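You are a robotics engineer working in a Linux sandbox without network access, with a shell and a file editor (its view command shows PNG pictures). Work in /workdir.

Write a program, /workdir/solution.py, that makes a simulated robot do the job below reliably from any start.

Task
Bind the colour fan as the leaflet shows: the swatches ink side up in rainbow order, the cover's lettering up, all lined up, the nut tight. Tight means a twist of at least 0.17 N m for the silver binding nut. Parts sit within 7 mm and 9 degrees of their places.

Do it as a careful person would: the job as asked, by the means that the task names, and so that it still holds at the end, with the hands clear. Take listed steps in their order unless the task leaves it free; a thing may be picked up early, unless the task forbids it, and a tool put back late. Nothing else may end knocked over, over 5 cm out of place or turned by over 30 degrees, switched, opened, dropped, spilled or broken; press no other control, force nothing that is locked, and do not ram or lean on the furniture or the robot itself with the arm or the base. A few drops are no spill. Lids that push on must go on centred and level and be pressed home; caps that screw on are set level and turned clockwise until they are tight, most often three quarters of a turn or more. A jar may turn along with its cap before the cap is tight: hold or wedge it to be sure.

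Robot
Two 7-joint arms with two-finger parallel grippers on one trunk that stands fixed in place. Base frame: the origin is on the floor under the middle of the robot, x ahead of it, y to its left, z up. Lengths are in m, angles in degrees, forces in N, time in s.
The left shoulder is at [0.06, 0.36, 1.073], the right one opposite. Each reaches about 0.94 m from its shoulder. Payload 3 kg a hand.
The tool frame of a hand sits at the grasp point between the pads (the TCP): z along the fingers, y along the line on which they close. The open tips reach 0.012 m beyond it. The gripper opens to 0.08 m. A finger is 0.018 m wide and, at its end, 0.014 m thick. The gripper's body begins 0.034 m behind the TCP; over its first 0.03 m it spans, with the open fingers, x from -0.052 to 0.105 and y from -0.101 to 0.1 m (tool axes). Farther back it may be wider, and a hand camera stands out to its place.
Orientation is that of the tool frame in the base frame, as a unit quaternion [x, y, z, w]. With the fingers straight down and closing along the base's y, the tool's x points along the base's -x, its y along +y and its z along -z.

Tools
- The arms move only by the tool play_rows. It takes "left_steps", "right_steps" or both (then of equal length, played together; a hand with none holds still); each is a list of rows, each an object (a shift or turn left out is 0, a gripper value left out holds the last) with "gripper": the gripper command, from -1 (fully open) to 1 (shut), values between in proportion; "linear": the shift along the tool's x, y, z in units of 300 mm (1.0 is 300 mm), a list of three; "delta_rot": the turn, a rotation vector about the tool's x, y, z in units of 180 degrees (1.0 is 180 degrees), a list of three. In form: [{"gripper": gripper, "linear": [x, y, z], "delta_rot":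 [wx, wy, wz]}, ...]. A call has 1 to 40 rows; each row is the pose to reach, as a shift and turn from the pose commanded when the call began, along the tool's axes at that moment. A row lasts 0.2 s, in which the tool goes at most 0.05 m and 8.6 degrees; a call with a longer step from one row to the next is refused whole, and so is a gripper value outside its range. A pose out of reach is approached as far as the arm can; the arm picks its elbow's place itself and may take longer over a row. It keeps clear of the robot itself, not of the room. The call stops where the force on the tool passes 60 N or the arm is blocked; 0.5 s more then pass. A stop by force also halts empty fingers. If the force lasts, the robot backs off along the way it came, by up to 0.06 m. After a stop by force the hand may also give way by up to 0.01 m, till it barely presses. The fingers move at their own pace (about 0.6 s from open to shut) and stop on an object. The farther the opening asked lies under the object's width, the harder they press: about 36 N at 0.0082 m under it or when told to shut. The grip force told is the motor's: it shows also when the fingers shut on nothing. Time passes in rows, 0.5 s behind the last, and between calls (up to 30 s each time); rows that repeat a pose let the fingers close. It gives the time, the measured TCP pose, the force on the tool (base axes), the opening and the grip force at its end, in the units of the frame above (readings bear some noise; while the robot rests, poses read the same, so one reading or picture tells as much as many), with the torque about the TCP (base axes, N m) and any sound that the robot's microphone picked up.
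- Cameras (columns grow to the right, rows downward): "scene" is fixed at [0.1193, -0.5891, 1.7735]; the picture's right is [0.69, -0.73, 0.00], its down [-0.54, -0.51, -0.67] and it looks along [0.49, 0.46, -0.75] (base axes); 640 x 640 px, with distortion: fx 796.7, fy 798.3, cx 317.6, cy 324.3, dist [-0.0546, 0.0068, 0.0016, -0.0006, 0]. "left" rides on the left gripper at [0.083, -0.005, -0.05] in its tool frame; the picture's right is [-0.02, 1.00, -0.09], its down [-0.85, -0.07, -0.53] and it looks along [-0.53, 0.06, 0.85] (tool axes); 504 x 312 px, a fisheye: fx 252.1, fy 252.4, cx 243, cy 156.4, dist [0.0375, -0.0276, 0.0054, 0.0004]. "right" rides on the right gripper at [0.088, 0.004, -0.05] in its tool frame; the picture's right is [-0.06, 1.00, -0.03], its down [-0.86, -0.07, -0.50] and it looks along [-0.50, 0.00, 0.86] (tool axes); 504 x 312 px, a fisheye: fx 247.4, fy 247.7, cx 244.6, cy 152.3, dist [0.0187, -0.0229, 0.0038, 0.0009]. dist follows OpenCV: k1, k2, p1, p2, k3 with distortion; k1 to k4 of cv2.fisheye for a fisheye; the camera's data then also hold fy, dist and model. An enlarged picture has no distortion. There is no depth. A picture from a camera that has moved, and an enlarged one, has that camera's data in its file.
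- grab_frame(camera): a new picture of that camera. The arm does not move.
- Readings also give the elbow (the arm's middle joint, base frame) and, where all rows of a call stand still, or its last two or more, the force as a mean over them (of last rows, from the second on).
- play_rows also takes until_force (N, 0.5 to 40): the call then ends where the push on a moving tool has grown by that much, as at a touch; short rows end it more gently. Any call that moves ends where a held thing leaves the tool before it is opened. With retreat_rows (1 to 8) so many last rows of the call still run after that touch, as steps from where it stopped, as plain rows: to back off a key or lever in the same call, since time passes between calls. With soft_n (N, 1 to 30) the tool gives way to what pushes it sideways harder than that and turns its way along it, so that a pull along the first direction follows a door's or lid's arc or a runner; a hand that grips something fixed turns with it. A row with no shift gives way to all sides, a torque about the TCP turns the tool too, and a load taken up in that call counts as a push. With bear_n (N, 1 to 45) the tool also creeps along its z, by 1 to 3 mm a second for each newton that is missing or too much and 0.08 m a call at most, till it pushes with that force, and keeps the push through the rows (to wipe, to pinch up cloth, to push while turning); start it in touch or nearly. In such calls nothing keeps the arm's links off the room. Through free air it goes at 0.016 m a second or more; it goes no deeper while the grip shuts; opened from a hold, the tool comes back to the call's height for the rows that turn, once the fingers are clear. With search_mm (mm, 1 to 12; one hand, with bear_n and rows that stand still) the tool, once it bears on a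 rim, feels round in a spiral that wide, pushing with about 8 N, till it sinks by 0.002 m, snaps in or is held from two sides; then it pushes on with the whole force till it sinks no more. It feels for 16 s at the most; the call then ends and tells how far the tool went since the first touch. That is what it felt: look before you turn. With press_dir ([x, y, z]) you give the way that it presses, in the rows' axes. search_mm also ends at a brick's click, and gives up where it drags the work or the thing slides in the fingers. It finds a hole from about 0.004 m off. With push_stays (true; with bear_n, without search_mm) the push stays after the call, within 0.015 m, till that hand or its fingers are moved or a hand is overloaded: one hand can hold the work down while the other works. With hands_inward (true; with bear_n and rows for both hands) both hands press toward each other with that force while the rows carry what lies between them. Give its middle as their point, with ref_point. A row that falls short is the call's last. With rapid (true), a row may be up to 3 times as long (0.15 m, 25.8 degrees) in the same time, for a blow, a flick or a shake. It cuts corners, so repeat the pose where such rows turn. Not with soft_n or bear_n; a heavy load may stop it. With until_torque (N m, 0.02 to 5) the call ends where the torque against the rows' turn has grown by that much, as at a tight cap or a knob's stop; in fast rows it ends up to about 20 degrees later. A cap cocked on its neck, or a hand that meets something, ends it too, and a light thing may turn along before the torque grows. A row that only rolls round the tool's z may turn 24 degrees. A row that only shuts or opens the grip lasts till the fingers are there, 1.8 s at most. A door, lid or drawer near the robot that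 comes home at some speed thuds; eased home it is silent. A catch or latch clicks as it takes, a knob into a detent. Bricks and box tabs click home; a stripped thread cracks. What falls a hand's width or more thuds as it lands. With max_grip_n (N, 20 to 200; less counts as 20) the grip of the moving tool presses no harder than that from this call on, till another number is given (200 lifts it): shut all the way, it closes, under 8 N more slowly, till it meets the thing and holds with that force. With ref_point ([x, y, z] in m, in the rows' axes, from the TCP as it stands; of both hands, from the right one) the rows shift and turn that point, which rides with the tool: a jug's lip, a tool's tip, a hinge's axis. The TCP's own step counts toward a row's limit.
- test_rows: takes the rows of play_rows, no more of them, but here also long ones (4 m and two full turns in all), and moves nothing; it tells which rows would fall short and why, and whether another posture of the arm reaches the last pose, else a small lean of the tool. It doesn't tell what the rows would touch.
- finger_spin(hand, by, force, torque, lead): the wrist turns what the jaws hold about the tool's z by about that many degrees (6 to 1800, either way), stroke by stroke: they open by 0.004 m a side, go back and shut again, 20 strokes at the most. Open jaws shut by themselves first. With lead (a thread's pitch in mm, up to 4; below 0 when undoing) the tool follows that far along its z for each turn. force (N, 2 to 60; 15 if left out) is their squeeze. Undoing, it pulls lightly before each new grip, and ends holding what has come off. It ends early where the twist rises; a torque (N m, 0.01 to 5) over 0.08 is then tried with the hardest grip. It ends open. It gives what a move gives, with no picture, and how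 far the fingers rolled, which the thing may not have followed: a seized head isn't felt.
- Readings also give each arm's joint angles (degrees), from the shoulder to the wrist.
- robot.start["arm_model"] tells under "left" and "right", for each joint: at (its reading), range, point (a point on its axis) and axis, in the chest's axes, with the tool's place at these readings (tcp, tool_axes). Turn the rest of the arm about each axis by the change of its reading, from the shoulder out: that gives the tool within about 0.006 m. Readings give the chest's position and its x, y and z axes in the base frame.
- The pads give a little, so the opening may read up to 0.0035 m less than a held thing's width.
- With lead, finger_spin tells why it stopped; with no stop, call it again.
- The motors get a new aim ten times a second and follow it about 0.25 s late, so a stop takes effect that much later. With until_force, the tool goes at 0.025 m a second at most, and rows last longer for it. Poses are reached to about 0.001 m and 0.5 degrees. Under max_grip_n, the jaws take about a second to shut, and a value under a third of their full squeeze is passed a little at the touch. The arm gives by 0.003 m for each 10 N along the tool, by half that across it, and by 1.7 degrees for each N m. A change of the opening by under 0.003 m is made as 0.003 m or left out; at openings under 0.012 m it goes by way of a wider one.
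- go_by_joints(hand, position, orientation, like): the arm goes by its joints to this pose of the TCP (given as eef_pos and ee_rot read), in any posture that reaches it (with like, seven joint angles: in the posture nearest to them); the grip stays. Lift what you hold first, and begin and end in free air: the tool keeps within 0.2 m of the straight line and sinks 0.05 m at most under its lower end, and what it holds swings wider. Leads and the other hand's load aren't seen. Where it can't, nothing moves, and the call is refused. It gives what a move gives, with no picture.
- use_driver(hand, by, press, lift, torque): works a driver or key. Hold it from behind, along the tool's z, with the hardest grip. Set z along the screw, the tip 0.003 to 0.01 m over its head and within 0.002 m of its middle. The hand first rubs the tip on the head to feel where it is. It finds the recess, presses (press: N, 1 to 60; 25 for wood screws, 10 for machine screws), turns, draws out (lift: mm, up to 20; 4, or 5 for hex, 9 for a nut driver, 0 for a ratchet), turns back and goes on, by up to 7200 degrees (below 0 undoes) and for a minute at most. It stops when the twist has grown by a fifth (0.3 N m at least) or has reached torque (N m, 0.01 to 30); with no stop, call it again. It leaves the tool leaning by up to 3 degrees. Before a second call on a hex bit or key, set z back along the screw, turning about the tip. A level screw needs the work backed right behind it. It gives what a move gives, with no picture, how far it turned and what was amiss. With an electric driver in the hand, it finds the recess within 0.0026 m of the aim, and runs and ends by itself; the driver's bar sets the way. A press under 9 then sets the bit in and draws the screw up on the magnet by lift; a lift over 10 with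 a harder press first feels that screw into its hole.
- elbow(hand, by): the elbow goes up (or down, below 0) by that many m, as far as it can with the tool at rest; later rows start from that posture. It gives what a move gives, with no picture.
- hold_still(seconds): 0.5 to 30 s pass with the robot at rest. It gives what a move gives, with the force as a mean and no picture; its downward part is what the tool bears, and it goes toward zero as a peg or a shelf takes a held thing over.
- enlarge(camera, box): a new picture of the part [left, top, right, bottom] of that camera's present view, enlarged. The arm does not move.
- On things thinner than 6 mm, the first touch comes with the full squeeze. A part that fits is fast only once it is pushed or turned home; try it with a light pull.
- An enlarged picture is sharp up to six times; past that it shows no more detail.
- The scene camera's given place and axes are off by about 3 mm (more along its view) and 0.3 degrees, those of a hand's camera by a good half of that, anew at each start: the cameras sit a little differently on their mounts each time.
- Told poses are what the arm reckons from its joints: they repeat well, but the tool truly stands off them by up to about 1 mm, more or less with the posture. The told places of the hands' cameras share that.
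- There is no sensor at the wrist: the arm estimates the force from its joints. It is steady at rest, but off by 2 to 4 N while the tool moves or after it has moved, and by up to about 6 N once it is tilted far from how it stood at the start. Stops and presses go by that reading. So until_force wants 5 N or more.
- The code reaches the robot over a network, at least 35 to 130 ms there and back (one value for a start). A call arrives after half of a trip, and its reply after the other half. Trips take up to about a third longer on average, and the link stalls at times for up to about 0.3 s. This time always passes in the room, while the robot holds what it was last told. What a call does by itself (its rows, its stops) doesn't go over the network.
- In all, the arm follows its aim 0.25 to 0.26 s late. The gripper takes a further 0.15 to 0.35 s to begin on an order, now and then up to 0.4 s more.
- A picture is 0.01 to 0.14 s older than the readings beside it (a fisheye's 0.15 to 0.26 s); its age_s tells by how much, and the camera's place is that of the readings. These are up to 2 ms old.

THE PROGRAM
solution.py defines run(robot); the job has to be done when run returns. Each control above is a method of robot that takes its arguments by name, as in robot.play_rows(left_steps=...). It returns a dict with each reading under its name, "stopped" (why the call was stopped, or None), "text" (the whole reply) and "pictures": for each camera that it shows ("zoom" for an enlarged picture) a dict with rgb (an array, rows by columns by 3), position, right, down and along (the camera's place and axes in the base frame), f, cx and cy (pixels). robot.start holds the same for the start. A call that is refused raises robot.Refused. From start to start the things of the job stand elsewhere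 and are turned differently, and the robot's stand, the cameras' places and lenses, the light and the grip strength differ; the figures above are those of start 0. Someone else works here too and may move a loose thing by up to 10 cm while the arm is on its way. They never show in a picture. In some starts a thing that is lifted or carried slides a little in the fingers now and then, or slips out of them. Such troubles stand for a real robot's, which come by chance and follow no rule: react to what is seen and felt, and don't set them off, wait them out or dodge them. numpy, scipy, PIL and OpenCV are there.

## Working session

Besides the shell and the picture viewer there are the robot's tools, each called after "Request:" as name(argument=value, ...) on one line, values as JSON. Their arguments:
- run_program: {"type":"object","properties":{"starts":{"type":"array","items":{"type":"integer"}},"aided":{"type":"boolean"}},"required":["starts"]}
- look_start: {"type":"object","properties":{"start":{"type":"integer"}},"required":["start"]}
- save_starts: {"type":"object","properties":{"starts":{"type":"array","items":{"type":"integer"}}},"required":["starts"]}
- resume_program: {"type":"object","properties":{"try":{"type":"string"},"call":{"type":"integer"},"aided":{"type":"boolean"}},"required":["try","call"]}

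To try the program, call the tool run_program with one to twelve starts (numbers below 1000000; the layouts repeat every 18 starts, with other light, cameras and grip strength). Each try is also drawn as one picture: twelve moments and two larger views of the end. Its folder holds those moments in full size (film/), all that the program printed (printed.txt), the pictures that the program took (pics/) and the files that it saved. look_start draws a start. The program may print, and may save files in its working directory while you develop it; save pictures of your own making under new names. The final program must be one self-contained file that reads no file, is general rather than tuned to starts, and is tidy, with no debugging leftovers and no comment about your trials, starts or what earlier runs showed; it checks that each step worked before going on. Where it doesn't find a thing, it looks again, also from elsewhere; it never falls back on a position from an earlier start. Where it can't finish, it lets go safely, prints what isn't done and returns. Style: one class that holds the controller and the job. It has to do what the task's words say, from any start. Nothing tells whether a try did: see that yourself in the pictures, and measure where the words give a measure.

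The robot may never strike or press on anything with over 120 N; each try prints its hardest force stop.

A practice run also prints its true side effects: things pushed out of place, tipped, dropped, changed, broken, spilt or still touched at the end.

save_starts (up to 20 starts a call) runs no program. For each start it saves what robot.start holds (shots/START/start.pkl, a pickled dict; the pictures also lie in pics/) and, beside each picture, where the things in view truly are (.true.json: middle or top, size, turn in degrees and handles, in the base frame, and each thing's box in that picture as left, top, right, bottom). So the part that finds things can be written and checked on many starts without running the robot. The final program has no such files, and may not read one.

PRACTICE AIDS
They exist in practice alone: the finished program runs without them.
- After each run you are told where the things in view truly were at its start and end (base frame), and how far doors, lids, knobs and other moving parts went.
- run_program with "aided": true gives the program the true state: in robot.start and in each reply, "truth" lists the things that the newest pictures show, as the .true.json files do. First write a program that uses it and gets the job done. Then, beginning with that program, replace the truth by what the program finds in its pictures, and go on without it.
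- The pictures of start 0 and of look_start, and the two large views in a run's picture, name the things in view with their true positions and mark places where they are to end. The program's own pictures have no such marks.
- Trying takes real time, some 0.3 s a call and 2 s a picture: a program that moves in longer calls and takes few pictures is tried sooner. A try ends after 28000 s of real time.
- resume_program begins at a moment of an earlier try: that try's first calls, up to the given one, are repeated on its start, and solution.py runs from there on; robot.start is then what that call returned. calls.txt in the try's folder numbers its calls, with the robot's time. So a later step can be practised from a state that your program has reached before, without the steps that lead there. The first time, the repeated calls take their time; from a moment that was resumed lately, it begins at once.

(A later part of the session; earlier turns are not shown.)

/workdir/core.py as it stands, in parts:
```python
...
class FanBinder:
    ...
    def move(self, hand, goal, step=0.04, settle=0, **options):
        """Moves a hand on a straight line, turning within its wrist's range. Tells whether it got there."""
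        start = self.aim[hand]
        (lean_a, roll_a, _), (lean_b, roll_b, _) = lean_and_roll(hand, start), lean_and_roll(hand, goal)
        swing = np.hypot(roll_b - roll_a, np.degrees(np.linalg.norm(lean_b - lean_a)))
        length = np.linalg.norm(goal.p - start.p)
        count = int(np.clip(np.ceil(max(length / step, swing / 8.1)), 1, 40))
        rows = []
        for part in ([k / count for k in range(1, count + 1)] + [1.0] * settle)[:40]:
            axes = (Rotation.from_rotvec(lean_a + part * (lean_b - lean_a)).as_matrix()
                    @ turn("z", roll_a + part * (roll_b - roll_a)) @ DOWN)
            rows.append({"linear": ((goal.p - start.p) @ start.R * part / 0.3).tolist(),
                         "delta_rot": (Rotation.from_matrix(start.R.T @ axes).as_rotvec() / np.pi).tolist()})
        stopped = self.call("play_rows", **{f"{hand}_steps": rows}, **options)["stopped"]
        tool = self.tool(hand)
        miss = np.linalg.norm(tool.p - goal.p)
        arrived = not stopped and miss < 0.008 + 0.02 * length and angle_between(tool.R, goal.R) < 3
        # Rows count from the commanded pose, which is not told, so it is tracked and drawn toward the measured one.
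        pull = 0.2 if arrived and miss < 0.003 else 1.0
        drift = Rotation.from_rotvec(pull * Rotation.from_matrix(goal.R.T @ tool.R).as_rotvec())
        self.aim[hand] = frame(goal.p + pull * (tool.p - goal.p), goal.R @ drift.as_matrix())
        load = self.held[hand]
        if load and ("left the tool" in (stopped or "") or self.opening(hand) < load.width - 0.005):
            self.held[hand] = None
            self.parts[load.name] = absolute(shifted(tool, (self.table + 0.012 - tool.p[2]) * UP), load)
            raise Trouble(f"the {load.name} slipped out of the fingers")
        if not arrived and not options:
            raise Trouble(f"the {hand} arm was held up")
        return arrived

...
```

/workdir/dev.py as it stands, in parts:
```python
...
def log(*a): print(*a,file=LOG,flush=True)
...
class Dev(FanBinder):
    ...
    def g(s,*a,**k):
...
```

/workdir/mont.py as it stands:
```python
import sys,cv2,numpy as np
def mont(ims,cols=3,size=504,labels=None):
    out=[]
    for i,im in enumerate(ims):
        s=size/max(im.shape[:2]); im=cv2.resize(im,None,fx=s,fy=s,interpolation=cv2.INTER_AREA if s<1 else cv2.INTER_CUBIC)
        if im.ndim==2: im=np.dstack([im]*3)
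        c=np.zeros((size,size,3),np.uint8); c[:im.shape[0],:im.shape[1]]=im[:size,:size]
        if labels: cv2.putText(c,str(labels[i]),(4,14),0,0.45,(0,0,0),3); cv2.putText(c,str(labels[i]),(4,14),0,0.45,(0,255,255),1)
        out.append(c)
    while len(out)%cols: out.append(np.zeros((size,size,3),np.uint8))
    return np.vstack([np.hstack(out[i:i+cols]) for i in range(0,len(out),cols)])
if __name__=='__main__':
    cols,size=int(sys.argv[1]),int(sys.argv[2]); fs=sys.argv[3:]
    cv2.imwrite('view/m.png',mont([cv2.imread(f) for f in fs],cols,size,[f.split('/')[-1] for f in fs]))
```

Request:
run_program(starts=[170,159,171,172], aided=true)

```text
start 170: the program ran to its end; ended at 760 s after 542 calls; force stops 0; side effects: sf red is still touched; picture: runs/060_start170/film.png
truly, at the start (base frame, m): fan back cover middle [0.635, 0.196, 0.76], turned -35.0 degrees; purple swatch middle [0.802, 0.298, 0.755], turned 168.0 degrees; blue swatch middle [0.763, 0.153, 0.755], turned 157.0 degrees; teal swatch middle [0.825, 0.369, 0.755], turned 165.0 degrees; green swatch middle [0.83, -0.269, 0.755], turned -168.0 degrees; yellow swatch middle [0.783, -0.042, 0.755], turned -171.0 degrees; orange swatch middle [0.815, -0.196, 0.755], turned 16.0 degrees; red swatch middle [0.779, 0.218, 0.755], turned -11.0 degrees; fan front cover middle [0.803, -0.123, 0.755], turned 172.0 degrees; silver binding nut middle [0.64, -0.315, 0.747], turned 98.0 degrees; drying rack middle [0.813, -0.155, 0.746], turned -79.0 degrees
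truly, at the end (base frame, m): fan back cover middle [0.666, 0.057, 0.76], turned 4.0 degrees; purple swatch middle [0.666, 0.054, 0.748], turned -1.0 degrees; blue swatch middle [0.657, 0.028, 0.75], turned -40.0 degrees; teal swatch middle [0.647, 0.019, 0.751], turned -58.0 degrees; green swatch middle [0.64, 0.016, 0.753], turned -68.0 degrees; yellow swatch middle [0.649, 0.02, 0.757], turned -55.0 degrees; orange swatch middle [0.649, 0.02, 0.76], turned -54.0 degrees; red swatch middle [0.669, -0.01, 0.933], turned -56.0 degrees; fan front cover middle [0.803, -0.123, 0.755], turned 172.0 degrees; silver binding nut middle [0.64, -0.315, 0.747], turned 98.0 degrees; drying rack middle [0.813, -0.155, 0.746], turned -79.0 degrees; colour fan leaflet middle [1.0, -0.032, 0.876], turned -89.0 degrees; drying rack middle [0.797, 0.258, 0.746], turned -106.0 degrees

start 159: the program ran to its end; ended at 1147 s after 752 calls; force stops 0; side effects: none; picture: runs/060_start159/film.png
truly, at the start (base frame, m): fan back cover middle [0.682, 0.282, 0.765], turned -84.0 degrees; purple swatch middle [0.791, -0.034, 0.756], turned -3.0 degrees; blue swatch middle [0.82, 0.395, 0.756], turned 7.0 degrees; teal swatch middle [0.84, 0.197, 0.75], turned 18.0 degrees; green swatch middle [0.788, -0.104, 0.756], turned -3.0 degrees; yellow swatch middle [0.824, 0.314, 0.756], turned 6.0 degrees; orange swatch middle [0.784, -0.173, 0.756], turned -3.0 degrees; red swatch middle [0.837, 0.257, 0.753], turned 6.0 degrees; fan front cover middle [0.795, 0.035, 0.756], turned -3.0 degrees; silver binding nut middle [0.874, 0.102, 0.751], turned -68.0 degrees; drying rack middle [0.769, -0.076, 0.748], turned -84.0 degrees
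truly, at the end (base frame, m): fan back cover middle [0.694, 0.156, 0.765], turned -90.0 degrees; purple swatch middle [0.694, 0.156, 0.752], turned -89.0 degrees; blue swatch middle [0.694, 0.156, 0.755], turned -89.0 degrees; teal swatch middle [0.694, 0.155, 0.759], turned -89.0 degrees; green swatch middle [0.694, 0.155, 0.762], turned -89.0 degrees; yellow swatch middle [0.694, 0.155, 0.765], turned -89.0 degrees; orange swatch middle [0.695, 0.156, 0.768], turned -89.0 degrees; red swatch middle [0.694, 0.156, 0.771], turned -89.0 degrees; fan front cover middle [0.694, 0.156, 0.775], turned -89.0 degrees; silver binding nut middle [0.694, 0.203, 0.787], turned -93.0 degrees

start 171: the program ran to its end; ended at 992 s after 773 calls; force stops 0; side effects: none; picture: runs/060_start171/film.png
truly, at the start (base frame, m): fan back cover middle [0.684, 0.27, 0.772], turned -75.0 degrees; purple swatch middle [0.828, 0.167, 0.764], turned 2.0 degrees; blue swatch middle [0.825, 0.312, 0.764], turned 1.0 degrees; teal swatch middle [0.829, 0.105, 0.764], turned 1.0 degrees; green swatch middle [0.778, -0.246, 0.764], turned -1.0 degrees; yellow swatch middle [0.813, 0.224, 0.764], turned -5.0 degrees; orange swatch middle [0.788, -0.385, 0.759], turned 0.0 degrees; red swatch middle [0.803, -0.296, 0.764], turned -3.0 degrees; fan front cover middle [0.785, -0.177, 0.763], turned 1.0 degrees; silver binding nut middle [0.724, 0.059, 0.758], turned -61.0 degrees; drying rack middle [0.835, 0.178, 0.755], turned -100.0 degrees
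truly, at the end (base frame, m): fan back cover middle [0.637, 0.075, 0.772], turned 77.0 degrees; purple swatch middle [0.638, 0.076, 0.76], turned 77.0 degrees; blue swatch middle [0.637, 0.075, 0.763], turned 77.0 degrees; teal swatch middle [0.637, 0.075, 0.766], turned 77.0 degrees; green swatch middle [0.638, 0.076, 0.769], turned 77.0 degrees; yellow swatch middle [0.638, 0.076, 0.772], turned 77.0 degrees; orange swatch middle [0.637, 0.075, 0.775], turned 77.0 degrees; red swatch middle [0.638, 0.075, 0.778], turned 77.0 degrees; fan front cover middle [0.638, 0.075, 0.782], turned 76.0 degrees; silver binding nut middle [0.626, 0.03, 0.793], turned -107.0 degrees

start 172: the program ran to its end; ended at 893 s after 608 calls; force stops 0; side effects: none; picture: runs/060_start172/film.png
truly, at the start (base frame, m): fan back cover middle [0.748, 0.01, 0.767], turned -31.0 degrees; purple swatch middle [0.803, 0.202, 0.76], turned 156.0 degrees; blue swatch middle [0.767, -0.162, 0.76], turned 163.0 degrees; teal swatch middle [0.88, 0.413, 0.76], turned 171.0 degrees; green swatch middle [0.855, 0.35, 0.76], turned 158.0 degrees; yellow swatch middle [0.767, -0.229, 0.76], turned 170.0 degrees; orange swatch middle [0.755, -0.377, 0.76], turned -11.0 degrees; red swatch middle [0.763, -0.306, 0.76], turned 180.0 degrees; fan front cover middle [0.832, 0.273, 0.761], turned 170.0 degrees; silver binding nut middle [0.772, 0.13, 0.754], turned -36.0 degrees; drying rack middle [0.845, 0.309, 0.752], turned -108.0 degrees; drying rack middle [0.77, -0.271, 0.752], turned -94.0 degrees
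truly, at the end (base frame, m): fan back cover middle [0.679, 0.007, 0.767], turned 76.0 degrees; purple swatch middle [0.679, 0.008, 0.755], turned 76.0 degrees; blue swatch middle [0.679, 0.008, 0.758], turned 76.0 degrees; teal swatch middle [0.679, 0.008, 0.761], turned 76.0 degrees; green swatch middle [0.679, 0.008, 0.764], turned 76.0 degrees; yellow swatch middle [0.679, 0.008, 0.767], turned 76.0 degrees; orange swatch middle [0.68, 0.008, 0.77], turned 76.0 degrees; red swatch middle [0.68, 0.008, 0.773], turned 75.0 degrees; fan front cover middle [0.681, 0.008, 0.777], turned 75.0 degrees; silver binding nut middle [0.668, -0.036, 0.788], turned -172.0 degrees
```

```bash
cd /workdir && for s in 170 159 171 172; do echo == $s; grep -n -E "SKEWED|YAWS|TROUBLE|clings -> True" runs/060_start$s/log.txt | cut -c1-110; done
```

```text
== 170
87:SKEWED 10
108:YAWS [70.0, 71.0]
185:SKEWED -12
206:YAWS [72.0, 72.0, 73.0, 73.0]
242:SKEWED 18
264:YAWS [75.0, 76.0, 81.0, 80.0, 79.0]
325:TROUBLE add_plate the yellow does not lie flat on the stack # 268 v 63
338:TROUBLE add_plate the yellow does not lie flat on the stack # 276 v 64
351:TROUBLE add_plate the yellow does not lie flat on the stack # 284 v 65
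405:TROUBLE thread the stack is not where it was # 326 v 76
433:TROUBLE take the green is not where it was # 349 v 83
451:TROUBLE take the green is not where it was # 364 v 89
557:TROUBLE thread the stack is not where it was # 453 v 115
618:SKEWED -9
641:YAWS [4.0, -1.0, -40.0, -58.0, -68.0, -55.0, -54.0]
666:TROUBLE thread the stack is not where it was # 542 v 138
== 159
94:SKEWED 10
105:TROUBLE square there is no room beside the stack # 88 v 21
215:SKEWED -12
287:SKEWED 18
308:TROUBLE take the green is not where it was # 245 v 60
347:YAWS [-92.0, -82.0, -86.0, -87.0, -87.0]
458:SKEWED -9
479:TROUBLE take the orange is not where it was # 381 v 92
506:TROUBLE choose_spot there is no free place for the orange # 401 v 95
519:YAWS [-81.0, -71.0, -78.0, -78.0, -77.0, -76.0, -74.0]
642:SKEWED 11
691:YAWS [-95.0, -85.0, -92.0, -92.0, -90.0, -90.0, -88.0, -89.0, -88.0]
== 171
110:SKEWED 10
131:YAWS [71.0, 70.0]
242:SKEWED -12
264:YAWS [71.0, 70.0, 70.0, 69.0]
323:SKEWED 18
345:YAWS [71.0, 72.0, 77.0, 77.0, 77.0]
496:TROUBLE thread the hole did not go over the post # 417 v 101
548:SKEWED -9
570:YAWS [72.0, 73.0, 78.0, 78.0, 77.0, 77.0, 79.0]
663:SKEWED 11
688:YAWS [72.0, 73.0, 78.0, 78.0, 77.0, 77.0, 79.0, 78.0, 78.0]
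== 172
82:SKEWED 10
103:YAWS [71.0, 72.0]
212:SKEWED -12
233:YAWS [71.0, 71.0, 72.0, 72.0]
273:SKEWED 18
294:YAWS [71.0, 72.0, 72.0, 77.0, 78.0]
376:SKEWED -9
398:YAWS [71.0, 72.0, 72.0, 76.0, 77.0, 77.0, 76.0]
474:SKEWED 11
498:YAWS [71.0, 71.0, 71.0, 76.0, 77.0, 77.0, 77.0, 76.0, 77.0]
```

```bash
cd /workdir && sed -n 240,460p runs/060_start170/log.txt | sed 's/play_rows //; s/ Mz[^ ]*//; s/stopped in row \([0-9]*\) ([a-z ]*): the/STOP\1/; s/^ *//' | cut -c1-135 | grep -v -E "^#.* (left|right) \[(41|42)[0-9]" | head -150
```

```text
#198 right [638.4 98.7 769.3] y73.7 t0.3 F[-0.5, 2.3, 1.7] w0.0366 g52.9 J22 @279.6 
#199 right [621.7 101.6 769.3] y91.1 t0.2 F[1.7, -0.7, 0.3] w0.0366 g53.3 J25 @282.1 
SKEWED 18
#200 right [621.7 101.6 769.2] y91.1 t0.2 F[1.8, -0.8, 0.5] w0.0466 g0.0 J25 @283.3 
#201 right [622.5 101.2 784.0] y91.1 t0.1 F[1.5, -1.6, -0.7] w0.0466 g0.1 J25 @284.7 
clings -> False v48 
#203 right [622.3 101.4 829.2] y91.1 t0.2 F[2.1, -1.7, 1.7] w0.0466 g0.2 J27 @285.9 
#204 right [622.0 100.7 848.7] y91.1 t0.0 F[1.6, -0.3, 0.5] w0.0466 g0.1 J27 @286.7 
look_at_laid -> <green[620.5 88.3 758.0] h-87.1 t0.0 sup=0.984 mis=0.0169> v49 
on_post -> True v49 
SAVED 205 green 0.951
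ADD_PLATE yellow
SQUARE
choose_grip -> <[6.6 -10.3 25.0] h-98.1 t0.0 cos=2.51 ope=0.076 left> v49 
#208 left [627.9 78.6 828.2] y82.3 t0.4 F[0.0, 4.0, 1.7] w0.0756 g0.1 J10 @295.6 
#209 left [628.1 78.2 787.9] y82.1 t0.2 F[-1.1, 2.4, 1.0] w0.0756 g0.0 J0 @297.2 
#210 left [627.4 78.7 763.8] y82.1 t0.2 F[-1.0, 2.8, 1.7] w0.0756 g0.1 J-2 @298.9 
#211 left [627.4 78.7 763.7] y82.1 t0.1 F[-0.6, 2.6, 1.8] w0.0376 g52.8 J-2 @300.1 
#212 left [627.4 78.7 763.7] y82.1 t0.1 F[-0.7, 2.8, 1.7] w0.0476 g0.1 J-2 @301.0 
#213 left [627.7 78.5 778.5] y82.1 t0.2 F[-0.2, 2.5, 1.6] w0.0476 g0.0 J-2 @302.4 
clings -> False v50 
#215 left [627.5 78.8 829.0] y82.1 t0.1 F[-1.0, 3.4, -0.2] w0.0476 g0.0 J-3 @303.6 
YAWS [75.0, 76.0, 81.0, 80.0, 79.0]
FETCH yellow
#220 right [776.6 -39.9 852.3] y24.2 t0.4 F[0.6, -0.3, 1.4] w0.0466 g0.1 J19 @312.8 
find -> <yellow[783.1 -42.0 756.2] h8.8 t0.0 sup=1 mis=0.00408> v51 true [0.783, -0.042, 0.755] 9.0 0
choose_grip -> <[-5.6 0.0 4.0] h0.0 t0.0 cos=1.98 ope=0.0461 right> v51 
TAKE <yellow[783.1 -42.0 756.2] h8.8 t0.0 sup=1 mis=0.00408> <[-5.6 0.0 4.0] h0.0 t0.0 cos=1.98 ope=0.0461 right>
#222 right [776.8 -39.7 853.0] y24.2 t0.4 F[0.3, 0.2, 1.3] w0.0466 g0.1 J19 @313.9 
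#223 right [778.3 -42.6 829.0] y-170.9 t0.2 F[2.5, -0.7, 1.7] w0.0466 g0.1 J40 @318.6 
#224 right [778.1 -42.8 795.4] y-171.2 t0.2 F[1.6, -0.9, 1.0] w0.0466 g0.0 J39 @320.2 
#226 right [778.3 -43.1 779.8] y-171.1 t0.2 F[1.1, -0.8, 2.3] w0.0466 g0.1 J38 @321.3 
#227 right [779.0 -43.7 760.6] y-171.2 t0.2 F[-0.3, -1.3, 2.1] w0.0466 g0.1 J38 @323.8 
#228 right [779.0 -43.6 760.6] y-171.2 t0.2 F[-0.1, -1.4, 2.2] w0.0368 g53.2 J38 @324.8 
#229 right [778.9 -43.5 772.5] y-171.2 t0.2 F[0.9, -0.5, -0.1] w0.0368 g52.7 J38 @326.1 
#230 right [778.7 -43.6 828.8] y-171.2 t0.2 F[2.9, -1.1, 0.9] w0.0368 g53.5 J39 @327.3 
take -> right v52 
check_load -> v53 v53 <yellow[5.0 -0.1 4.2] h0.1 t0.4 sup=0.982 mis=0.00279>
fetch -> right v53 
THREAD right
#232 right [672.3 86.8 828.7] y81.9 t0.6 F[1.2, -1.0, 2.4] w0.0368 g53.0 J26 @330.8 
#233 right [671.0 87.4 800.2] y81.9 t0.6 F[1.8, 0.0, 0.5] w0.0368 g52.8 J25 @332.2 
check_load -> v54 v54 <yellow[5.0 0.0 4.3] h0.1 t0.1 sup=0.994 mis=0.00279>
#235 right [634.6 129.6 799.9] y81.9 t0.6 F[1.5, -1.3, 1.8] w0.0368 g53.0 J26 @333.6 
check_load -> v55 v55 <yellow[5.1 0.0 4.3] h0.0 t0.3 sup=1 mis=0.00279>
sight_post -> [621.1 45.7 779.8] v55 <green[628.8 86.5 757.2] h-101.3 t0.0 sup=0.964 mis=0.0169>[620.6 45.3 757.2]
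#237 right [630.3 92.2 798.0] y78.8 t0.1 F[1.4, -1.0, 2.3] w0.0368 g53.0 J25 @334.8 
#238 right [630.3 91.9 794.0] y78.7 t0.3 F[2.4, -0.7, 1.9] w0.0368 g52.7 J25 @335.6 
#239 right [630.3 91.8 788.9] y78.7 t0.3 F[1.7, -1.0, 2.7] w0.0368 g53.0 J26 @336.9 
check_load -> v56 v56 <yellow[5.1 0.0 4.2] h0.0 t0.4 sup=0.979 mis=0.00279>
#241 right [630.5 92.7 793.8] y78.7 t0.3 F[0.3, -0.9, 2.0] w0.0368 g53.4 J26 @337.8 
#242 right [630.5 92.7 788.3] y78.7 t0.3 F[1.6, -0.4, 3.3] w0.0368 g53.5 J26 @339.1 
check_load -> v57 v57 <yellow[5.1 0.0 4.2] h0.0 t0.4 sup=0.978 mis=0.00279>
#244 right [631.0 91.7 793.7] y78.7 t0.3 F[1.7, -0.8, 0.4] w0.0368 g52.5 J26 @340.0 
#245 right [632.0 91.9 788.7] y78.7 t0.3 F[0.3, -0.5, 1.6] w0.0368 g53.2 J26 @341.4 
check_load -> v58 v58 <yellow[5.1 0.1 4.2] h0.0 t0.4 sup=0.978 mis=0.00279>
#247 right [629.7 92.4 793.9] y78.7 t0.3 F[0.6, -1.6, 0.2] w0.0368 g53.3 J26 @342.2 
#248 right [629.7 92.2 788.9] y78.7 t0.3 F[0.3, -1.7, 2.1] w0.0368 g52.7 J26 @343.6 
check_load -> v59 v59 <yellow[5.1 0.0 4.2] h0.0 t0.5 sup=0.978 mis=0.00279>
#250 right [630.1 92.1 779.8] y78.7 t0.3 F[1.1, 0.5, 2.6] w0.0368 g53.0 J26 @346.2 
check_load -> v60 v60 <yellow[5.1 0.1 4.2] h0.0 t0.4 sup=0.921 mis=0.00279>
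#252 right [630.7 92.6 770.3] y78.8 t0.1 F[0.0, 0.1, 3.2] w0.0368 g53.0 J25 @348.5 STOP8 force on the tool changed by as much as was as
#253 right [630.3 92.2 770.3] y78.7 t0.3 F[1.0, -0.2, 2.7] w0.0368 g53.4 J25 @349.9 STOP3 force on the tool changed by as much as was a
#254 right [630.2 92.2 770.2] y78.7 t0.3 F[0.9, -0.4, 2.3] w0.0468 g0.1 J25 @350.8 
#255 right [630.1 91.9 784.6] y78.7 t0.1 F[2.8, -0.9, -1.1] w0.0468 g0.0 J26 @352.1 
clings -> False v61 
#257 right [630.6 92.0 828.8] y78.7 t0.2 F[1.6, -1.9, -0.3] w0.0468 g0.1 J27 @353.4 
#258 right [630.2 91.5 849.0] y78.7 t0.3 F[0.4, -1.2, -0.2] w0.0468 g0.1 J28 @354.3 
#261 left [629.6 87.1 860.9] y-25.7 t0.1 F[-0.5, 4.8, 0.7] w0.0476 g0.1 J19 @362.1 
find -> <yellow[623.8 77.5 760.5] h-131.0 t8.7 sup=0.97> v63 true [0.624, 0.078, 0.76] -131.0 9
look_at_laid -> <yellow[623.8 77.5 760.5] h-131.0 t8.7 sup=0.97> v63 
on_post -> True v63 
PRESS_DOWN
choose_grip -> <[42.0 0.0 15.0] h0.0 t0.0 cos=1.05 ope=0.016 left> v63 
#263 left [629.5 87.3 861.0] y-25.8 t0.1 F[-0.4, 4.7, 0.8] w0.0156 g0.1 J19 @363.7 
#264 left [621.1 45.4 828.6] y79.0 t0.3 F[0.0, 5.7, -1.3] w0.0156 g0.0 J-0 @366.9 
#265 left [621.2 45.1 799.4] y78.8 t0.2 F[0.2, 2.2, 0.2] w0.0156 g0.1 J-0 @368.2 
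#266 left [621.4 45.0 793.3] y78.8 t0.3 F[-0.9, 2.1, 1.4] w0.0156 g0.1 J-0 @369.9 STOP5 force on the tool changed by as much as was ask
#267 left [621.4 45.0 793.3] y78.8 t0.3 F[-1.1, 1.7, 1.0] w0.0156 g0.1 J-0 @371.0 STOP3 force on the tool changed by as much as was ask
#268 left [620.3 45.5 828.2] y78.8 t0.3 F[-1.0, 4.0, 0.0] w0.0156 g0.1 J-0 @372.0 
TROUBLE add_plate the yellow does not lie flat on the stack # 268 v 63
ADD_PLATE yellow
#269 left [623.6 78.6 855.6] y-26.6 t0.4 F[0.5, 3.1, 0.2] w0.0156 g0.1 J19 @375.7 
find -> <yellow[623.8 77.2 760.8] h-131.3 t9.3 sup=0.992> v64 true [0.624, 0.078, 0.76] -131.0 9
on_post -> True v64 
PRESS_DOWN
choose_grip -> <[42.0 0.0 15.0] h0.0 t0.0 cos=1.05 ope=0.016 left> v64 
#271 left [623.5 78.5 855.6] y-26.6 t0.4 F[0.6, 3.0, 0.2] w0.0156 g0.0 J19 @376.8 
#272 left [619.9 45.8 829.2] y78.6 t0.5 F[-0.8, 2.9, 0.0] w0.0156 g0.1 J-0 @380.0 
#273 left [620.1 45.7 799.6] y78.6 t0.4 F[0.3, 4.1, 0.1] w0.0156 g0.1 J-0 @381.3 
#274 left [620.1 45.5 793.2] y78.6 t0.4 F[0.0, 3.8, 1.8] w0.0156 g0.1 J-0 @382.9 STOP5 force on the tool changed by as much as was aske
#275 left [620.1 45.6 793.2] y78.6 t0.4 F[0.0, 3.6, 1.2] w0.0156 g0.1 J-0 @384.0 STOP3 force on the tool changed by as much as was aske
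#276 left [619.9 45.8 828.8] y78.6 t0.4 F[0.2, 3.5, 0.1] w0.0156 g0.0 J-1 @385.0 
TROUBLE add_plate the yellow does not lie flat on the stack # 276 v 64
ADD_PLATE yellow
#277 left [623.3 76.5 855.7] y-26.5 t0.3 F[0.3, 3.2, 0.1] w0.0156 g0.0 J18 @388.5 
find -> <yellow[624.0 77.4 760.9] h-131.4 t9.7 sup=0.985> v65 true [0.624, 0.078, 0.76] -131.0 10
on_post -> True v65 
PRESS_DOWN
choose_grip -> <[42.0 0.0 15.0] h0.0 t0.0 cos=1.05 ope=0.016 left> v65 
#279 left [623.3 76.5 855.6] y-26.5 t0.3 F[0.2, 3.2, 0.0] w0.0156 g0.0 J18 @389.6 
#280 left [620.6 45.5 828.7] y78.9 t0.2 F[-2.9, 4.3, -1.2] w0.0156 g0.0 J-1 @392.8 
#281 left [620.5 45.0 799.0] y78.6 t0.2 F[-2.0, 4.8, 0.3] w0.0156 g0.1 J-1 @394.1 
#282 left [620.6 45.1 793.3] y78.6 t0.2 F[-0.8, 3.7, 0.1] w0.0156 g0.1 J-1 @395.8 STOP6 force on the tool changed by as much as was ask
#283 left [620.6 45.1 793.3] y78.6 t0.2 F[-0.7, 3.5, 0.2] w0.0156 g0.2 J-1 @396.9 STOP3 force on the tool changed by as much as was ask
#284 left [620.0 45.4 829.2] y78.6 t0.2 F[0.3, 4.7, -0.1] w0.0156 g0.1 J-1 @397.9 
TROUBLE add_plate the yellow does not lie flat on the stack # 284 v 65
ADD_PLATE yellow
#285 left [624.5 77.0 856.3] y-26.8 t0.0 F[-2.1, 1.1, 0.2] w0.0156 g0.1 J18 @401.4 
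find -> <yellow[624.2 77.2 760.8] h-131.6 t10.3 sup=0.992> v66 true [0.624, 0.077, 0.76] -131.0 10
on_post -> False v66 
FETCH yellow
#287 left [624.4 76.9 856.2] y-26.8 t0.0 F[-2.2, 1.1, 0.1] w0.0156 g0.0 J18 @403.0 
find -> <yellow[624.1 77.3 760.7] h-131.6 t10.2 sup=0.992> v67 true [0.624, 0.077, 0.76] -131.0 10
choose_grip -> <[55.3 0.0 3.0] h0.0 t24.0 cos=7.93 ope=0.0462 left> v67 
TAKE <yellow[624.1 77.3 760.7] h-131.6 t10.2 sup=0.992> <[55.3 0.0 3.0] h0.0 t24.0 cos=7.93 ope=0.0462 left>
#289 left [624.5 76.9 855.1] y-26.8 t0.0 F[-1.8, 1.6, 0.4] w0.0466 g0.1 J18 @404.5 
#290 left [584.9 26.6 828.3] y46.2 t16.7 F[-0.2, 3.2, -0.4] w0.0466 g0.0 J-4 @407.2 
#291 left [584.5 27.7 805.5] y46.0 t16.7 F[-0.9, 4.2, 0.6] w0.0466 g0.0 J-3 @408.5 
#293 left [586.2 30.4 791.8] y45.6 t16.4 F[-1.6, 5.6, 2.0] w0.0466 g0.0 J-3 @409.6 
#294 left [588.5 35.7 772.4] y45.6 t16.4 F[-0.7, 5.4, -0.2] w0.0466 g0.1 J-3 @412.3 
#295 left [588.7 35.7 772.5] y45.6 t16.4 F[-0.8, 5.5, -0.1] w0.0372 g52.6 J-3 @413.3 
#296 left [588.4 36.2 784.8] y45.6 t16.4 F[-0.4, 4.5, -0.6] w0.0372 g52.9 J-3 @414.6 
#297 left [588.4 36.1 828.3] y45.7 t16.3 F[-0.3, 4.3, -1.0] w0.0372 g52.8 J-3 @415.8 
take -> left v68 
check_load -> v69 v69 <yellow[-52.6 -2.7 24.2] h3.4 t22.0 sup=0.954>
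PUT_DOWN left
choose_spot -> <yellow[622.0 207.0 741.9] h-135.1 t0.0> v69 
#299 left [581.3 165.8 828.8] y46.2 t22.1 F[1.0, 4.2, 1.7] w0.0372 g53.1 J-13 @417.6 
#300 left [581.6 165.5 790.4] y46.6 t21.9 F[-0.9, 2.7, 0.2] w0.0372 g53.4 J-13 @419.1 
#301 left [581.9 165.4 755.1] y46.6 t21.9 F[-1.8, 4.3, 1.2] w0.0372 g53.5 J-14 @422.4 STOP14 force on the tool changed by as much as wa
#302 left [581.8 165.4 755.1] y46.6 t21.9 F[-1.5, 4.1, 1.4] w0.0372 g53.0 J-14 @423.4 STOP2 force on the tool changed by as much as was
#303 left [581.7 165.3 755.4] y46.4 t21.8 F[-2.3, 4.5, 3.7] w0.0472 g0.1 J-14 @424.5 
#304 left [581.3 165.8 770.3] y46.5 t21.9 F[-0.4, 4.6, -0.4] w0.0472 g0.1 J-14 @425.8 
clings -> False v70 
#306 left [581.3 165.5 828.6] y46.4 t21.9 F[-0.8, 4.1, -0.8] w0.0472 g0.0 J-13 @427.1 
#307 left [622.0 206.7 847.3] y-15.2 t0.3 F[-0.3, 3.5, -0.6] w0.0472 g0.1 J13 @429.8 
find -> <yellow[618.9 206.9 741.9] h-136.5 t0.0 sup=1 mis=0.00393> v71 true [0.62, 0.207, 0.74] -136.0 0
choose_grip -> <[-8.4 0.0 4.0] h0.0 t0.0 cos=2.02 ope=0.0461 left> v71 
TAKE <yellow[618.9 206.9 741.9] h-136.5 t0.0 sup=1 mis=0.00393> <[-8.4 0.0 4.0] h0.0 t0.0 cos=2.02 ope=0.0461 left>
#309 left [621.9 206.6 847.2] y-15.2 t0.3 F[-0.5, 3.5, -0.6] w0.0472 g0.1 J13 @431.1 
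#310 left [625.7 212.2 829.5] y43.6 t0.1 F[-1.2, 4.0, 0.5] w0.0472 g0.1 J2 @433.2 
#311 left [624.6 212.8 781.1] y43.4 t0.0 F[0.6, 2.3, -0.6] w0.0472 g0.1 J2 @434.9 
#313 left [625.3 212.3 765.9] y43.4 t0.0 F[-0.4, 4.2, 0.2] w0.0472 g0.1 J1 @436.0 
#314 left [624.8 212.0 750.8] y43.4 t0.0 F[-0.9, 3.7, -1.2] w0.0472 g0.0 J1 @438.8 STOP11 force on the tool changed by as much as was a
#315 left [624.8 211.9 750.9] y43.4 t0.0 F[-0.9, 3.7, -1.3] w0.0472 g0.0 J1 @440.0 STOP3 force on the tool changed by as much as was as
#316 left [624.8 211.9 750.9] y43.4 t0.0 F[-0.9, 3.7, -1.5] w0.0366 g53.1 J1 @441.1 
#317 left [624.7 211.8 762.5] y43.4 t0.0 F[-1.5, 5.1, -1.7] w0.0366 g53.2 J1 @442.5 
#318 left [624.8 211.9 828.5] y43.4 t0.0 F[-2.1, 4.8, -0.2] w0.0366 g53.1 J2 @443.8 
take -> left v72 
```

```bash
cd /workdir && python3 mont.py 2 600 runs/060_start170/v060.jpg runs/060_start170/v061.jpg runs/060_start170/v062.jpg runs/060_start170/v063.jpg
```

```text
(no output)
```

View /workdir/view/m.png

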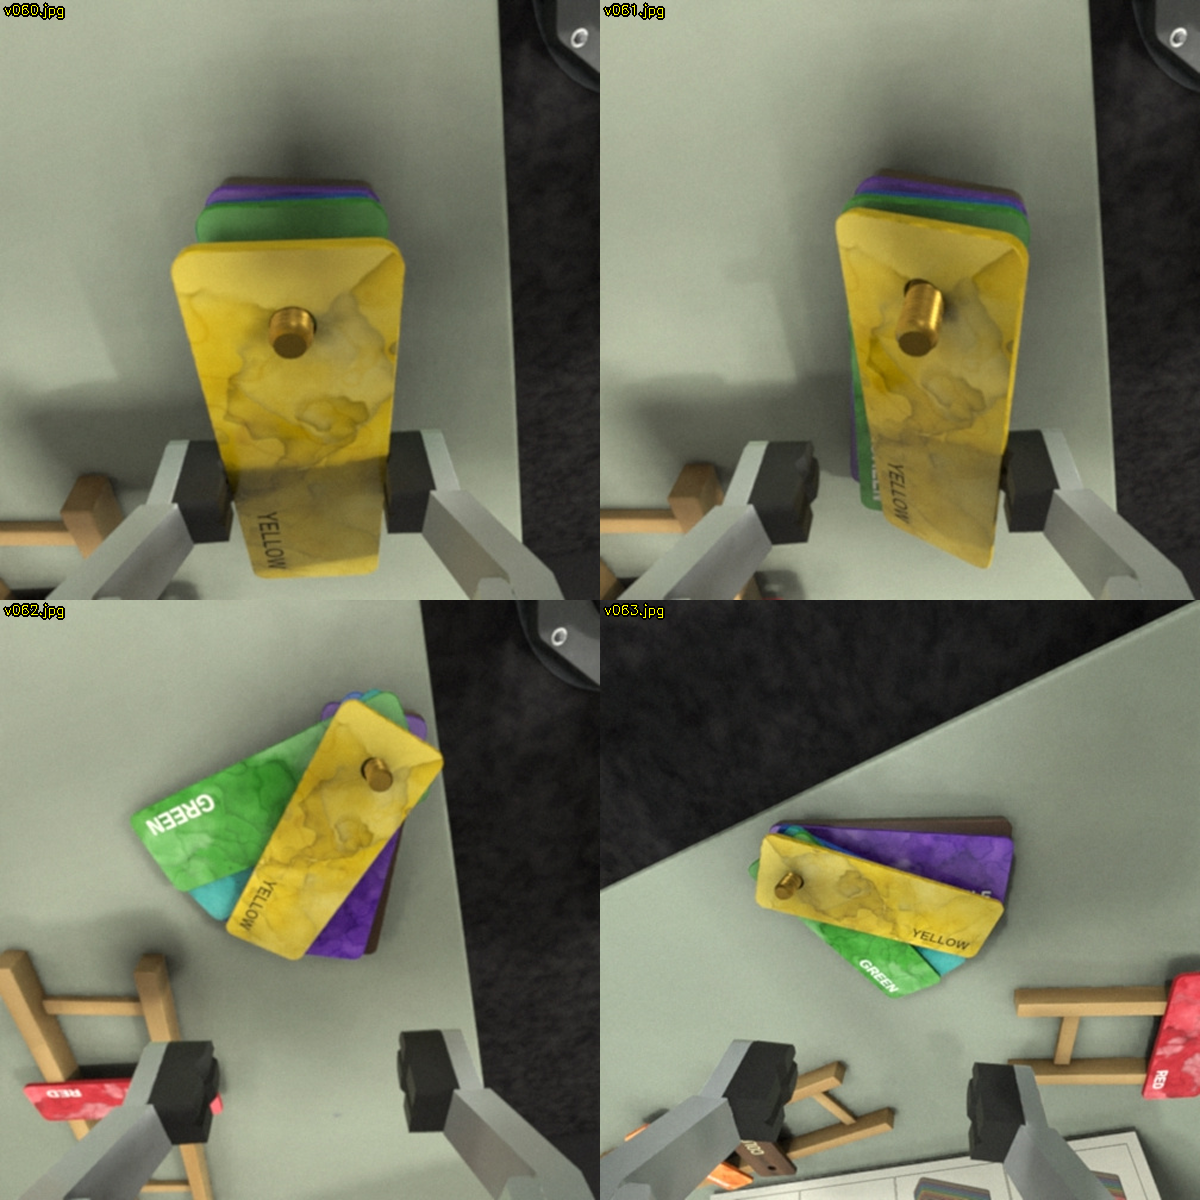

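```bash
cd /workdir && cat > t_laid.py <<'E'
import re,glob,numpy as np
rows=[]
for f in sorted(glob.glob('runs/0[3-6]*/log.txt')):
    if f[5:8] in('054','055','056','057'): continue
    L=open(f).read().split('\n'); y=None; held=None; sc=None; drop=any('DROP' in l for l in L)
    if drop: continue
    for l in L:
        m=re.search(r'^TRUE \S+ (\S+)',l)
        if m: sc=float(m[1])
        m=re.search(r'#\d+ play_rows \w+ \[.*?\] y(\S+) t.* w(\S+) g(\S+)',l)
        if m and float(m[3])>10 and float(m[2])>.03: y=float(m[1]); g=float(m[3])
        m=re.search(r'check_load -> .*<(.*?)\[(\S+) (\S+) (\S+)\]',l)
        if m: held=(float(m[2]),float(m[4]))
        m=re.search(r'look_at_laid -> <(.*?)\[.*?\] h(\S+) t(\S+)',l)
        if m and y is not None:
            d=(float(m[2])-y+90)%180-90; rows.append((f[5:-8],m[1],round(d,1),float(m[3]),held,sc and round(sc,3),g))
print(len(rows),np.percentile([abs(r[2]) for r in rows],[50,90,99]))
for r in rows:
    if abs(r[2])>3: print(r)
z=np.array([r[4][1] for r in rows]); print(np.histogram(z,np.arange(2,12.1,1)))
print(sorted(set((r[5],r[0][4:]) for r in rows if r[5] and r[5]<0.965)))
E
python3 t_laid.py
```

```text
533 [0.2   1.5   4.204]
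('037_start57', 'blue', -4.4, 0.0, (2.2, 3.7), 0.933, 58.6)
('037_start62', 'blue', 11.3, 0.0, (7.7, 4.2), 0.95, 52.1)
('038_start56', 'green', -3.2, 0.0, (9.1, 10.3), 0.983, 37.7)
('038_start57', 'red', 4.6, 0.0, (5.2, 3.9), 0.933, 58.7)
('038_start69', 'teal', 3.5, 0.0, (-12.5, 9.1), 1.067, 61.3)
('039_start57', 'red', 3.9, 0.0, (3.8, 3.6), 0.933, 58.7)
('039_start73', 'orange', 3.1, 0.0, (17.6, 4.0), 0.992, 51.2)
('052_start149', 'blue', -4.3, 0.0, (4.9, 4.9), 1.017, 60.9)
('052_start152', 'yellow', 4.0, 0.0, (8.0, 4.7), 0.95, 37.7)
('052_start159', 'orange', 4.0, 0.0, (-8.5, 5.5), 1.067, 44.9)
('053_start170', 'blue', 5.8, 0.0, (7.7, 4.1), 0.95, 53.1)
('058_start159', 'yellow', -3.5, 0.0, (-3.3, 9.5), 1.067, 45.2)
('058_start170', 'front cover', -3.3, 0.0, (3.6, 2.7), 0.95, 52.8)
('060_start170', 'blue', 3.5, 0.0, (7.6, 4.2), 0.95, 52.7)
('060_start170', 'yellow', -29.7, 8.7, (5.1, 4.2), 0.95, 53.4)
(array([ 13,  72,  77,  80,  33,  15,  55, 158,  21,   6]), array([ 2.,  3.,  4.,  5.,  6.,  7.,  8.,  9., 10., 11., 12.]))
[(0.925, 'start161'), (0.925, 'start71'), (0.933, 'start139'), (0.933, 'start157'), (0.933, 'start165'), (0.933, 'start57'), (0.933, 'start67'), (0.95, 'start134'), (0.95, 'start152'), (0.95, 'start170'), (0.95, 'start62'), (0.958, 'start138'), (0.958, 'start156'), (0.958, 'start66')]
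```

```bash
cd /workdir && cat >> t_laid.py <<'E'
d=np.abs([r[2] for r in rows])
for a in np.arange(2.5,11.5,.5):
    m=(z>=a)&(z<a+.5)
    if m.any(): print(a,m.sum(),round(np.minimum(d[m],8).mean(),2),(d[m]>2).sum())
# slips and slides
ev=[];slides=[]
for f in sorted(glob.glob('runs/0[3-6]*/log.txt')):
    L=open(f).read().split('\n')
    if any('DROP' in l for l in L): continue
    cur=None
    for l in L:
        m=re.search(r'TAKE <(purple|blue|teal|green|yellow|orange|red|front cover)\[.*<\[\S+ \S+ (\S+)\] h\S+ t(\S+)',l)
        if m: cur=[f[5:-8],m[1],None,False]; ev.append(cur); prev=None
        m=re.search(r'check_load -> .*<(.*?)\[(\S+) (\S+) (\S+)\] h\S+ t(\S+)',l)
        if m and cur and m[1]==cur[1]:
            p=np.array([float(m[2]),float(m[4]),float(m[5])])
            if cur[2] is None: cur[2]=p[1]
            if prev is not None and np.abs(p-prev).max()>1.2: slides.append((cur[0],cur[1],prev.tolist(),np.round(p-prev,1).tolist()))
            prev=p
        if cur and 'TROUBLE' in l and 'slipped' in l and cur[1] in l: cur[3]=True
for a,b in((2,5),(5,8),(8,13)):
    e=[x for x in ev if x[2] and a<=x[2]<b]; print(a,b,len(e),sum(x[3] for x in e))
print('before look',sum(x[3] for x in ev if x[2] is None))
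for s in slides[:40]: print(s)
E
python3 t_laid.py | tail -n +19; grep -n "GRIP_DEPTH" src/*.py; sed -n 75,128p src/e_hand.py
```

```text
2.5 12 0.79 1
3.0 22 0.75 2
3.5 50 0.83 5
4.0 48 1.24 7
4.5 29 0.9 4
5.0 36 0.56 2
5.5 44 0.61 3
6.0 23 0.43 0
6.5 10 0.6 0
7.0 5 0.52 0
7.5 10 0.32 0
8.0 21 0.45 2
8.5 34 0.17 0
9.0 81 0.24 2
9.5 77 0.28 1
10.0 14 0.46 1
10.5 7 0.14 0
2 5 231 3
5 8 169 8
8 13 362 35
before look 9
('033_start4', 'purple', [-13.1, 4.5, 0.6], [-0.1, 2.3, 3.6])
('033_start4', 'blue', [-14.1, 8.6, 0.1], [0.0, 1.7, 2.6])
('033_start4', 'green', [21.1, 8.8, 0.0], [0.1, 1.4, 2.3])
('033_start4', 'yellow', [23.5, 8.4, 1.8], [0.0, 0.0, -1.3])
('033_start45', 'orange', [3.5, 3.2, 0.7], [0.1, 6.1, 0.1])
('033_start50', 'purple', [-12.7, 8.6, 0.5], [-0.1, 1.4, 2.0])
('037_start57', 'green', [9.6, 3.7, 0.3], [-0.1, 0.0, 2.3])
('037_start59', 'red', [1.3, 4.7, 0.1], [-0.3, 4.4, 0.4])
('037_start62', 'purple', [8.3, 4.3, 0.2], [0.2, 2.0, 3.1])
('037_start62', 'green', [10.5, 4.5, 0.3], [0.0, 2.7, 4.6])
('037_start62', 'red', [7.7, 5.3, 0.3], [0.0, 1.6, 2.1])
('038_start45', 'yellow', [20.1, 6.3, 0.5], [0.1, 1.3, 1.8])
('038_start45', 'front cover', [9.7, 7.2, 0.3], [0.1, 3.6, 2.7])
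('038_start50', 'teal', [9.0, 4.7, 0.4], [0.0, 4.2, 2.4])
('038_start56', 'green', [9.2, 3.6, 0.1], [0.1, 4.0, 2.7])
('038_start56', 'green', [9.3, 7.6, 2.8], [-0.8, 2.7, 1.8])
('038_start56', 'yellow', [26.2, 9.0, 0.3], [0.1, 1.5, 2.2])
('038_start66', 'blue', [1.8, 4.9, 0.2], [-0.1, 2.8, 0.3])
('038_start66', 'front cover', [-3.9, 4.7, 0.3], [-1.7, 0.3, 0.3])
('038_start66', 'front cover', [-5.6, 5.0, 0.6], [1.7, -0.2, -0.3])
('038_start67', 'front cover', [7.7, 8.9, 0.1], [-0.1, -0.3, 3.3])
('038_start67', 'front cover', [7.6, 8.6, 3.4], [0.1, 0.3, -3.3])
('038_start71', 'front cover', [8.1, 7.8, 0.6], [0.4, 1.5, 0.5])
('039_start57', 'teal', [7.6, 9.6, 0.5], [0.0, 2.4, 3.0])
('039_start57', 'yellow', [9.0, 4.7, 3.1], [-0.1, -0.6, -1.3])
('039_start69', 'green', [-14.5, 5.5, 0.2], [0.0, 1.3, 1.9])
('039_start69', 'front cover', [-13.0, 8.2, 0.2], [-2.0, 0.2, 0.4])
('039_start69', 'front cover', [-15.0, 8.4, 0.6], [2.2, -0.4, -0.4])
('039_start73', 'red', [8.0, 9.5, 0.2], [-0.6, -0.2, 3.6])
('039_start73', 'red', [7.4, 9.3, 3.8], [0.5, 0.3, -3.7])
('046_start132', 'teal', [4.9, 9.9, 0.1], [0.0, -0.2, 1.6])
('046_start132', 'red', [-11.6, 9.9, 0.3], [-0.1, 1.4, 1.3])
('046_start135', 'orange', [2.3, 4.5, 0.3], [-1.4, 0.1, 0.4])
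('046_start135', 'orange', [0.9, 4.6, 0.7], [1.4, -0.2, -0.5])
('046_start136', 'yellow', [5.1, 4.7, 0.1], [-0.1, -0.9, 4.5])
('046_start136', 'yellow', [5.0, 3.7, 5.0], [-0.1, -0.3, 1.9])
('046_start136', 'front cover', [19.8, 9.0, 0.3], [0.1, 1.0, 2.0])
('046_start137', 'blue', [6.7, 3.8, 0.2], [-0.3, 3.7, 1.3])
('046_start138', 'orange', [8.9, 3.5, 1.6], [-0.1, 0.4, -1.2])
('046_start139', 'front cover', [6.8, 12.0, 2.3], [0.0, -2.2, -0.7])
src/a_head.py:79:GRIP_DEPTH = 0.008
src/e_hand.py:73:                grip = frame([along, 0, -GRIP_DEPTH] - TIP * axes[:, 2], axes,
src/e_hand.py:74:                             width=WIDTH * plate.scale, spare=GRIP_DEPTH - 0.0012)
src/e_hand.py:99:    return upright, absolute(upright, frame([free, 0, TIP - GRIP_DEPTH], FLIP if load.R[0, 0] > 0 else DOWN))
src/e_hand.py:112:        start = place(plate, np.array(edge) * plate.scale) - 0.015 * way + (TIP - GRIP_DEPTH) * UP
src/e_hand.py:116:                yield frame(start, axes, width=0.0, spare=GRIP_DEPTH - 0.0012, way=way * length,
src/f_class.py:521:        tall = obstacles[obstacles[:, 2] > self.table + 0.03] + GRIP_DEPTH * UP
                direct = can_thread(relative(absolute(plate, grip), plate))
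                grip.cost = (15 * abs(along + 0.008) + abs(pitch) / 15 + 300 * max(0, abs(along) + 0.012 - half)
                             + (0 if direct else 3))
                yield grip
                if 3 < abs(roll) < 18:
                    yield changed(absolute(at_lower_edge, grip), cost=grip.cost + abs(roll) / 3)


def round_grips(centre, width, pitches=(0, -12, 12, -24, 24, -36, 36)):
    """Ways to take an upright round thing, as tool poses in the frame that its centre is given in."""
    for yaw in range(0, 360, 15):
        for pitch in pitches:
            axes = turn("z", yaw) @ FLIP @ turn("y", pitch)
            yield frame(centre - 0.003 * axes[:, 2], axes, width=width, spare=0.002, cost=abs(pitch) / 6)


def counter_grip(load, side):
    """For a part held upside down: its pose the right way up and the other hand's, in the holding hand's frame."""
    if load.name == NUT:
        upright = changed(load, p=place(load, NUT_RIM / 2 * UP), R=load.R @ FLIP)
        return upright, frame(place(upright, 0.0145 * UP), turn("z", 90 * side) @ FLIP)
    upright = changed(load, p=place(load, -THICKNESS[load.name] * UP), R=load.R @ FLIP, face_down=not load.face_down)
    held_at = -upright.p @ upright.R[:, 0]
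    free = held_at - np.copysign(0.028, held_at)
    return upright, absolute(upright, frame([free, 0, TIP - GRIP_DEPTH], FLIP if load.R[0, 0] > 0 else DOWN))


def plate_pushes(plate):
    """Ways to push a plate with shut fingers: along itself, or off what it leans on sideways."""
    edges = [([side * LENGTH / 2, 0, 0], -side * plate.R[:, 0], length)
             for side in (-1, 1) for length in (0.024, 0.05, 0.08)]
    if abs(plate.R[2, 1]) > 0.07:
        side = np.sign(plate.R[2, 1])
        edges += [([along, side * WIDTH / 2, 0], -side * plate.R[:, 1], 0.035)
                  for along in np.arange(-0.045, 0.046, 0.0075)]
    for edge, inward, length in edges:
        way = unit(inward * [1, 1, 0])
        start = place(plate, np.array(edge) * plate.scale) - 0.015 * way + (TIP - GRIP_DEPTH) * UP
        for yaw in (0, 180):
            for pitch in (0, -15, 15, 30):
                axes = turn("z", np.degrees(np.arctan2(way[1], way[0])) + yaw) @ FLIP @ turn("y", pitch)
                yield frame(start, axes, width=0.0, spare=GRIP_DEPTH - 0.0012, way=way * length,
                            cost=abs(pitch) / 15 + 30 * (length - 0.024) + (40 * abs(edge[0]) if edge[1] else 0))


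def plate_drags(plate):
    """Ways to drag a plate over the table, with shut fingers pressed on it."""
    for way in np.concatenate([length * ring(8) for length in (0.025, 0.05, 0.08)]) @ levelled(plate).R.T:
        for along in (-0.025, 0, 0.025):
            for yaw in range(0, 360, 45):
                for pitch, height in ((0, TIP), (25, TIP + 0.003)):
                    yield frame(place(plate, [along, 0, height + 0.001]), turn("z", yaw) @ FLIP @ turn("y", pitch),
                                width=0.0, spare=0.001, way=way,
                                cost=pitch / 15 + 40 * abs(along) + 15 * np.linalg.norm(way))
```

```bash
cd /workdir && python3 - <<'E'
import cv2,numpy as np
ims=[]
for n in (60,61):
    im=cv2.imread(f'runs/060_start170/v{n:03d}.jpg'); h=im.shape[0]; print(im.shape)
    c=im[int(.66*h):int(.97*h),int(.2*h):int(.82*h)]
    c=(255*(c/255.)**0.55).astype(np.uint8)
    ims.append(cv2.resize(c,(1400,700),interpolation=cv2.INTER_CUBIC))
cv2.imwrite('view/m.png',np.vstack(ims))
E
cat x_cling.py
```

```text
(504, 504, 3)
(504, 504, 3)

def run(robot):
    d=Dev(robot); Dev.t0=1e6; h='left'; d.table=0.7385
    base=d.tool(h); yaw=turn('z',lean_and_roll(h,base)[1]); k=0; rng=np.random.default_rng(1)
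    def off():
        d.T={}; d.call('grab_frame',camera=h); t=d.tool(h)
        ys=[d.T[n]['yaw'] for n in (BACK,'purple','blue','teal') if n in d.T]
        return max((round(relative(t,frame(d.T[n]['centre'],np.eye(3))).p[1]*1e3) for n in ('purple','blue','teal') if n in d.T),key=abs,default=99),int(max(ys)-min(ys))
    def go(pitch,z,y): d.move(h,frame(np.array([*base.p[:2],d.table+TIP+z+pitch/1e4])+y*base.R[:,1]+0.008*(yaw@DOWN)[:,0],yaw@DOWN@turn('y',-pitch)),0.004)
    for pitch,n in ((22,30),(28,30),(14,16)):
        print(pitch,end=': ')
        for _ in range(n):
            k+=1
            go(pitch,0.011,0.005*(-1)**k); d.jaws(h,0.040); d.jaws(h,0.06)
            go(pitch,0.002+0.003*rng.random(),0); a=off()[1]
            d.jaws(h,0.04*0.954+0.001); d.jaws(h,0.06); print(a,*off(),sep='/',end=' ')
        print()
```

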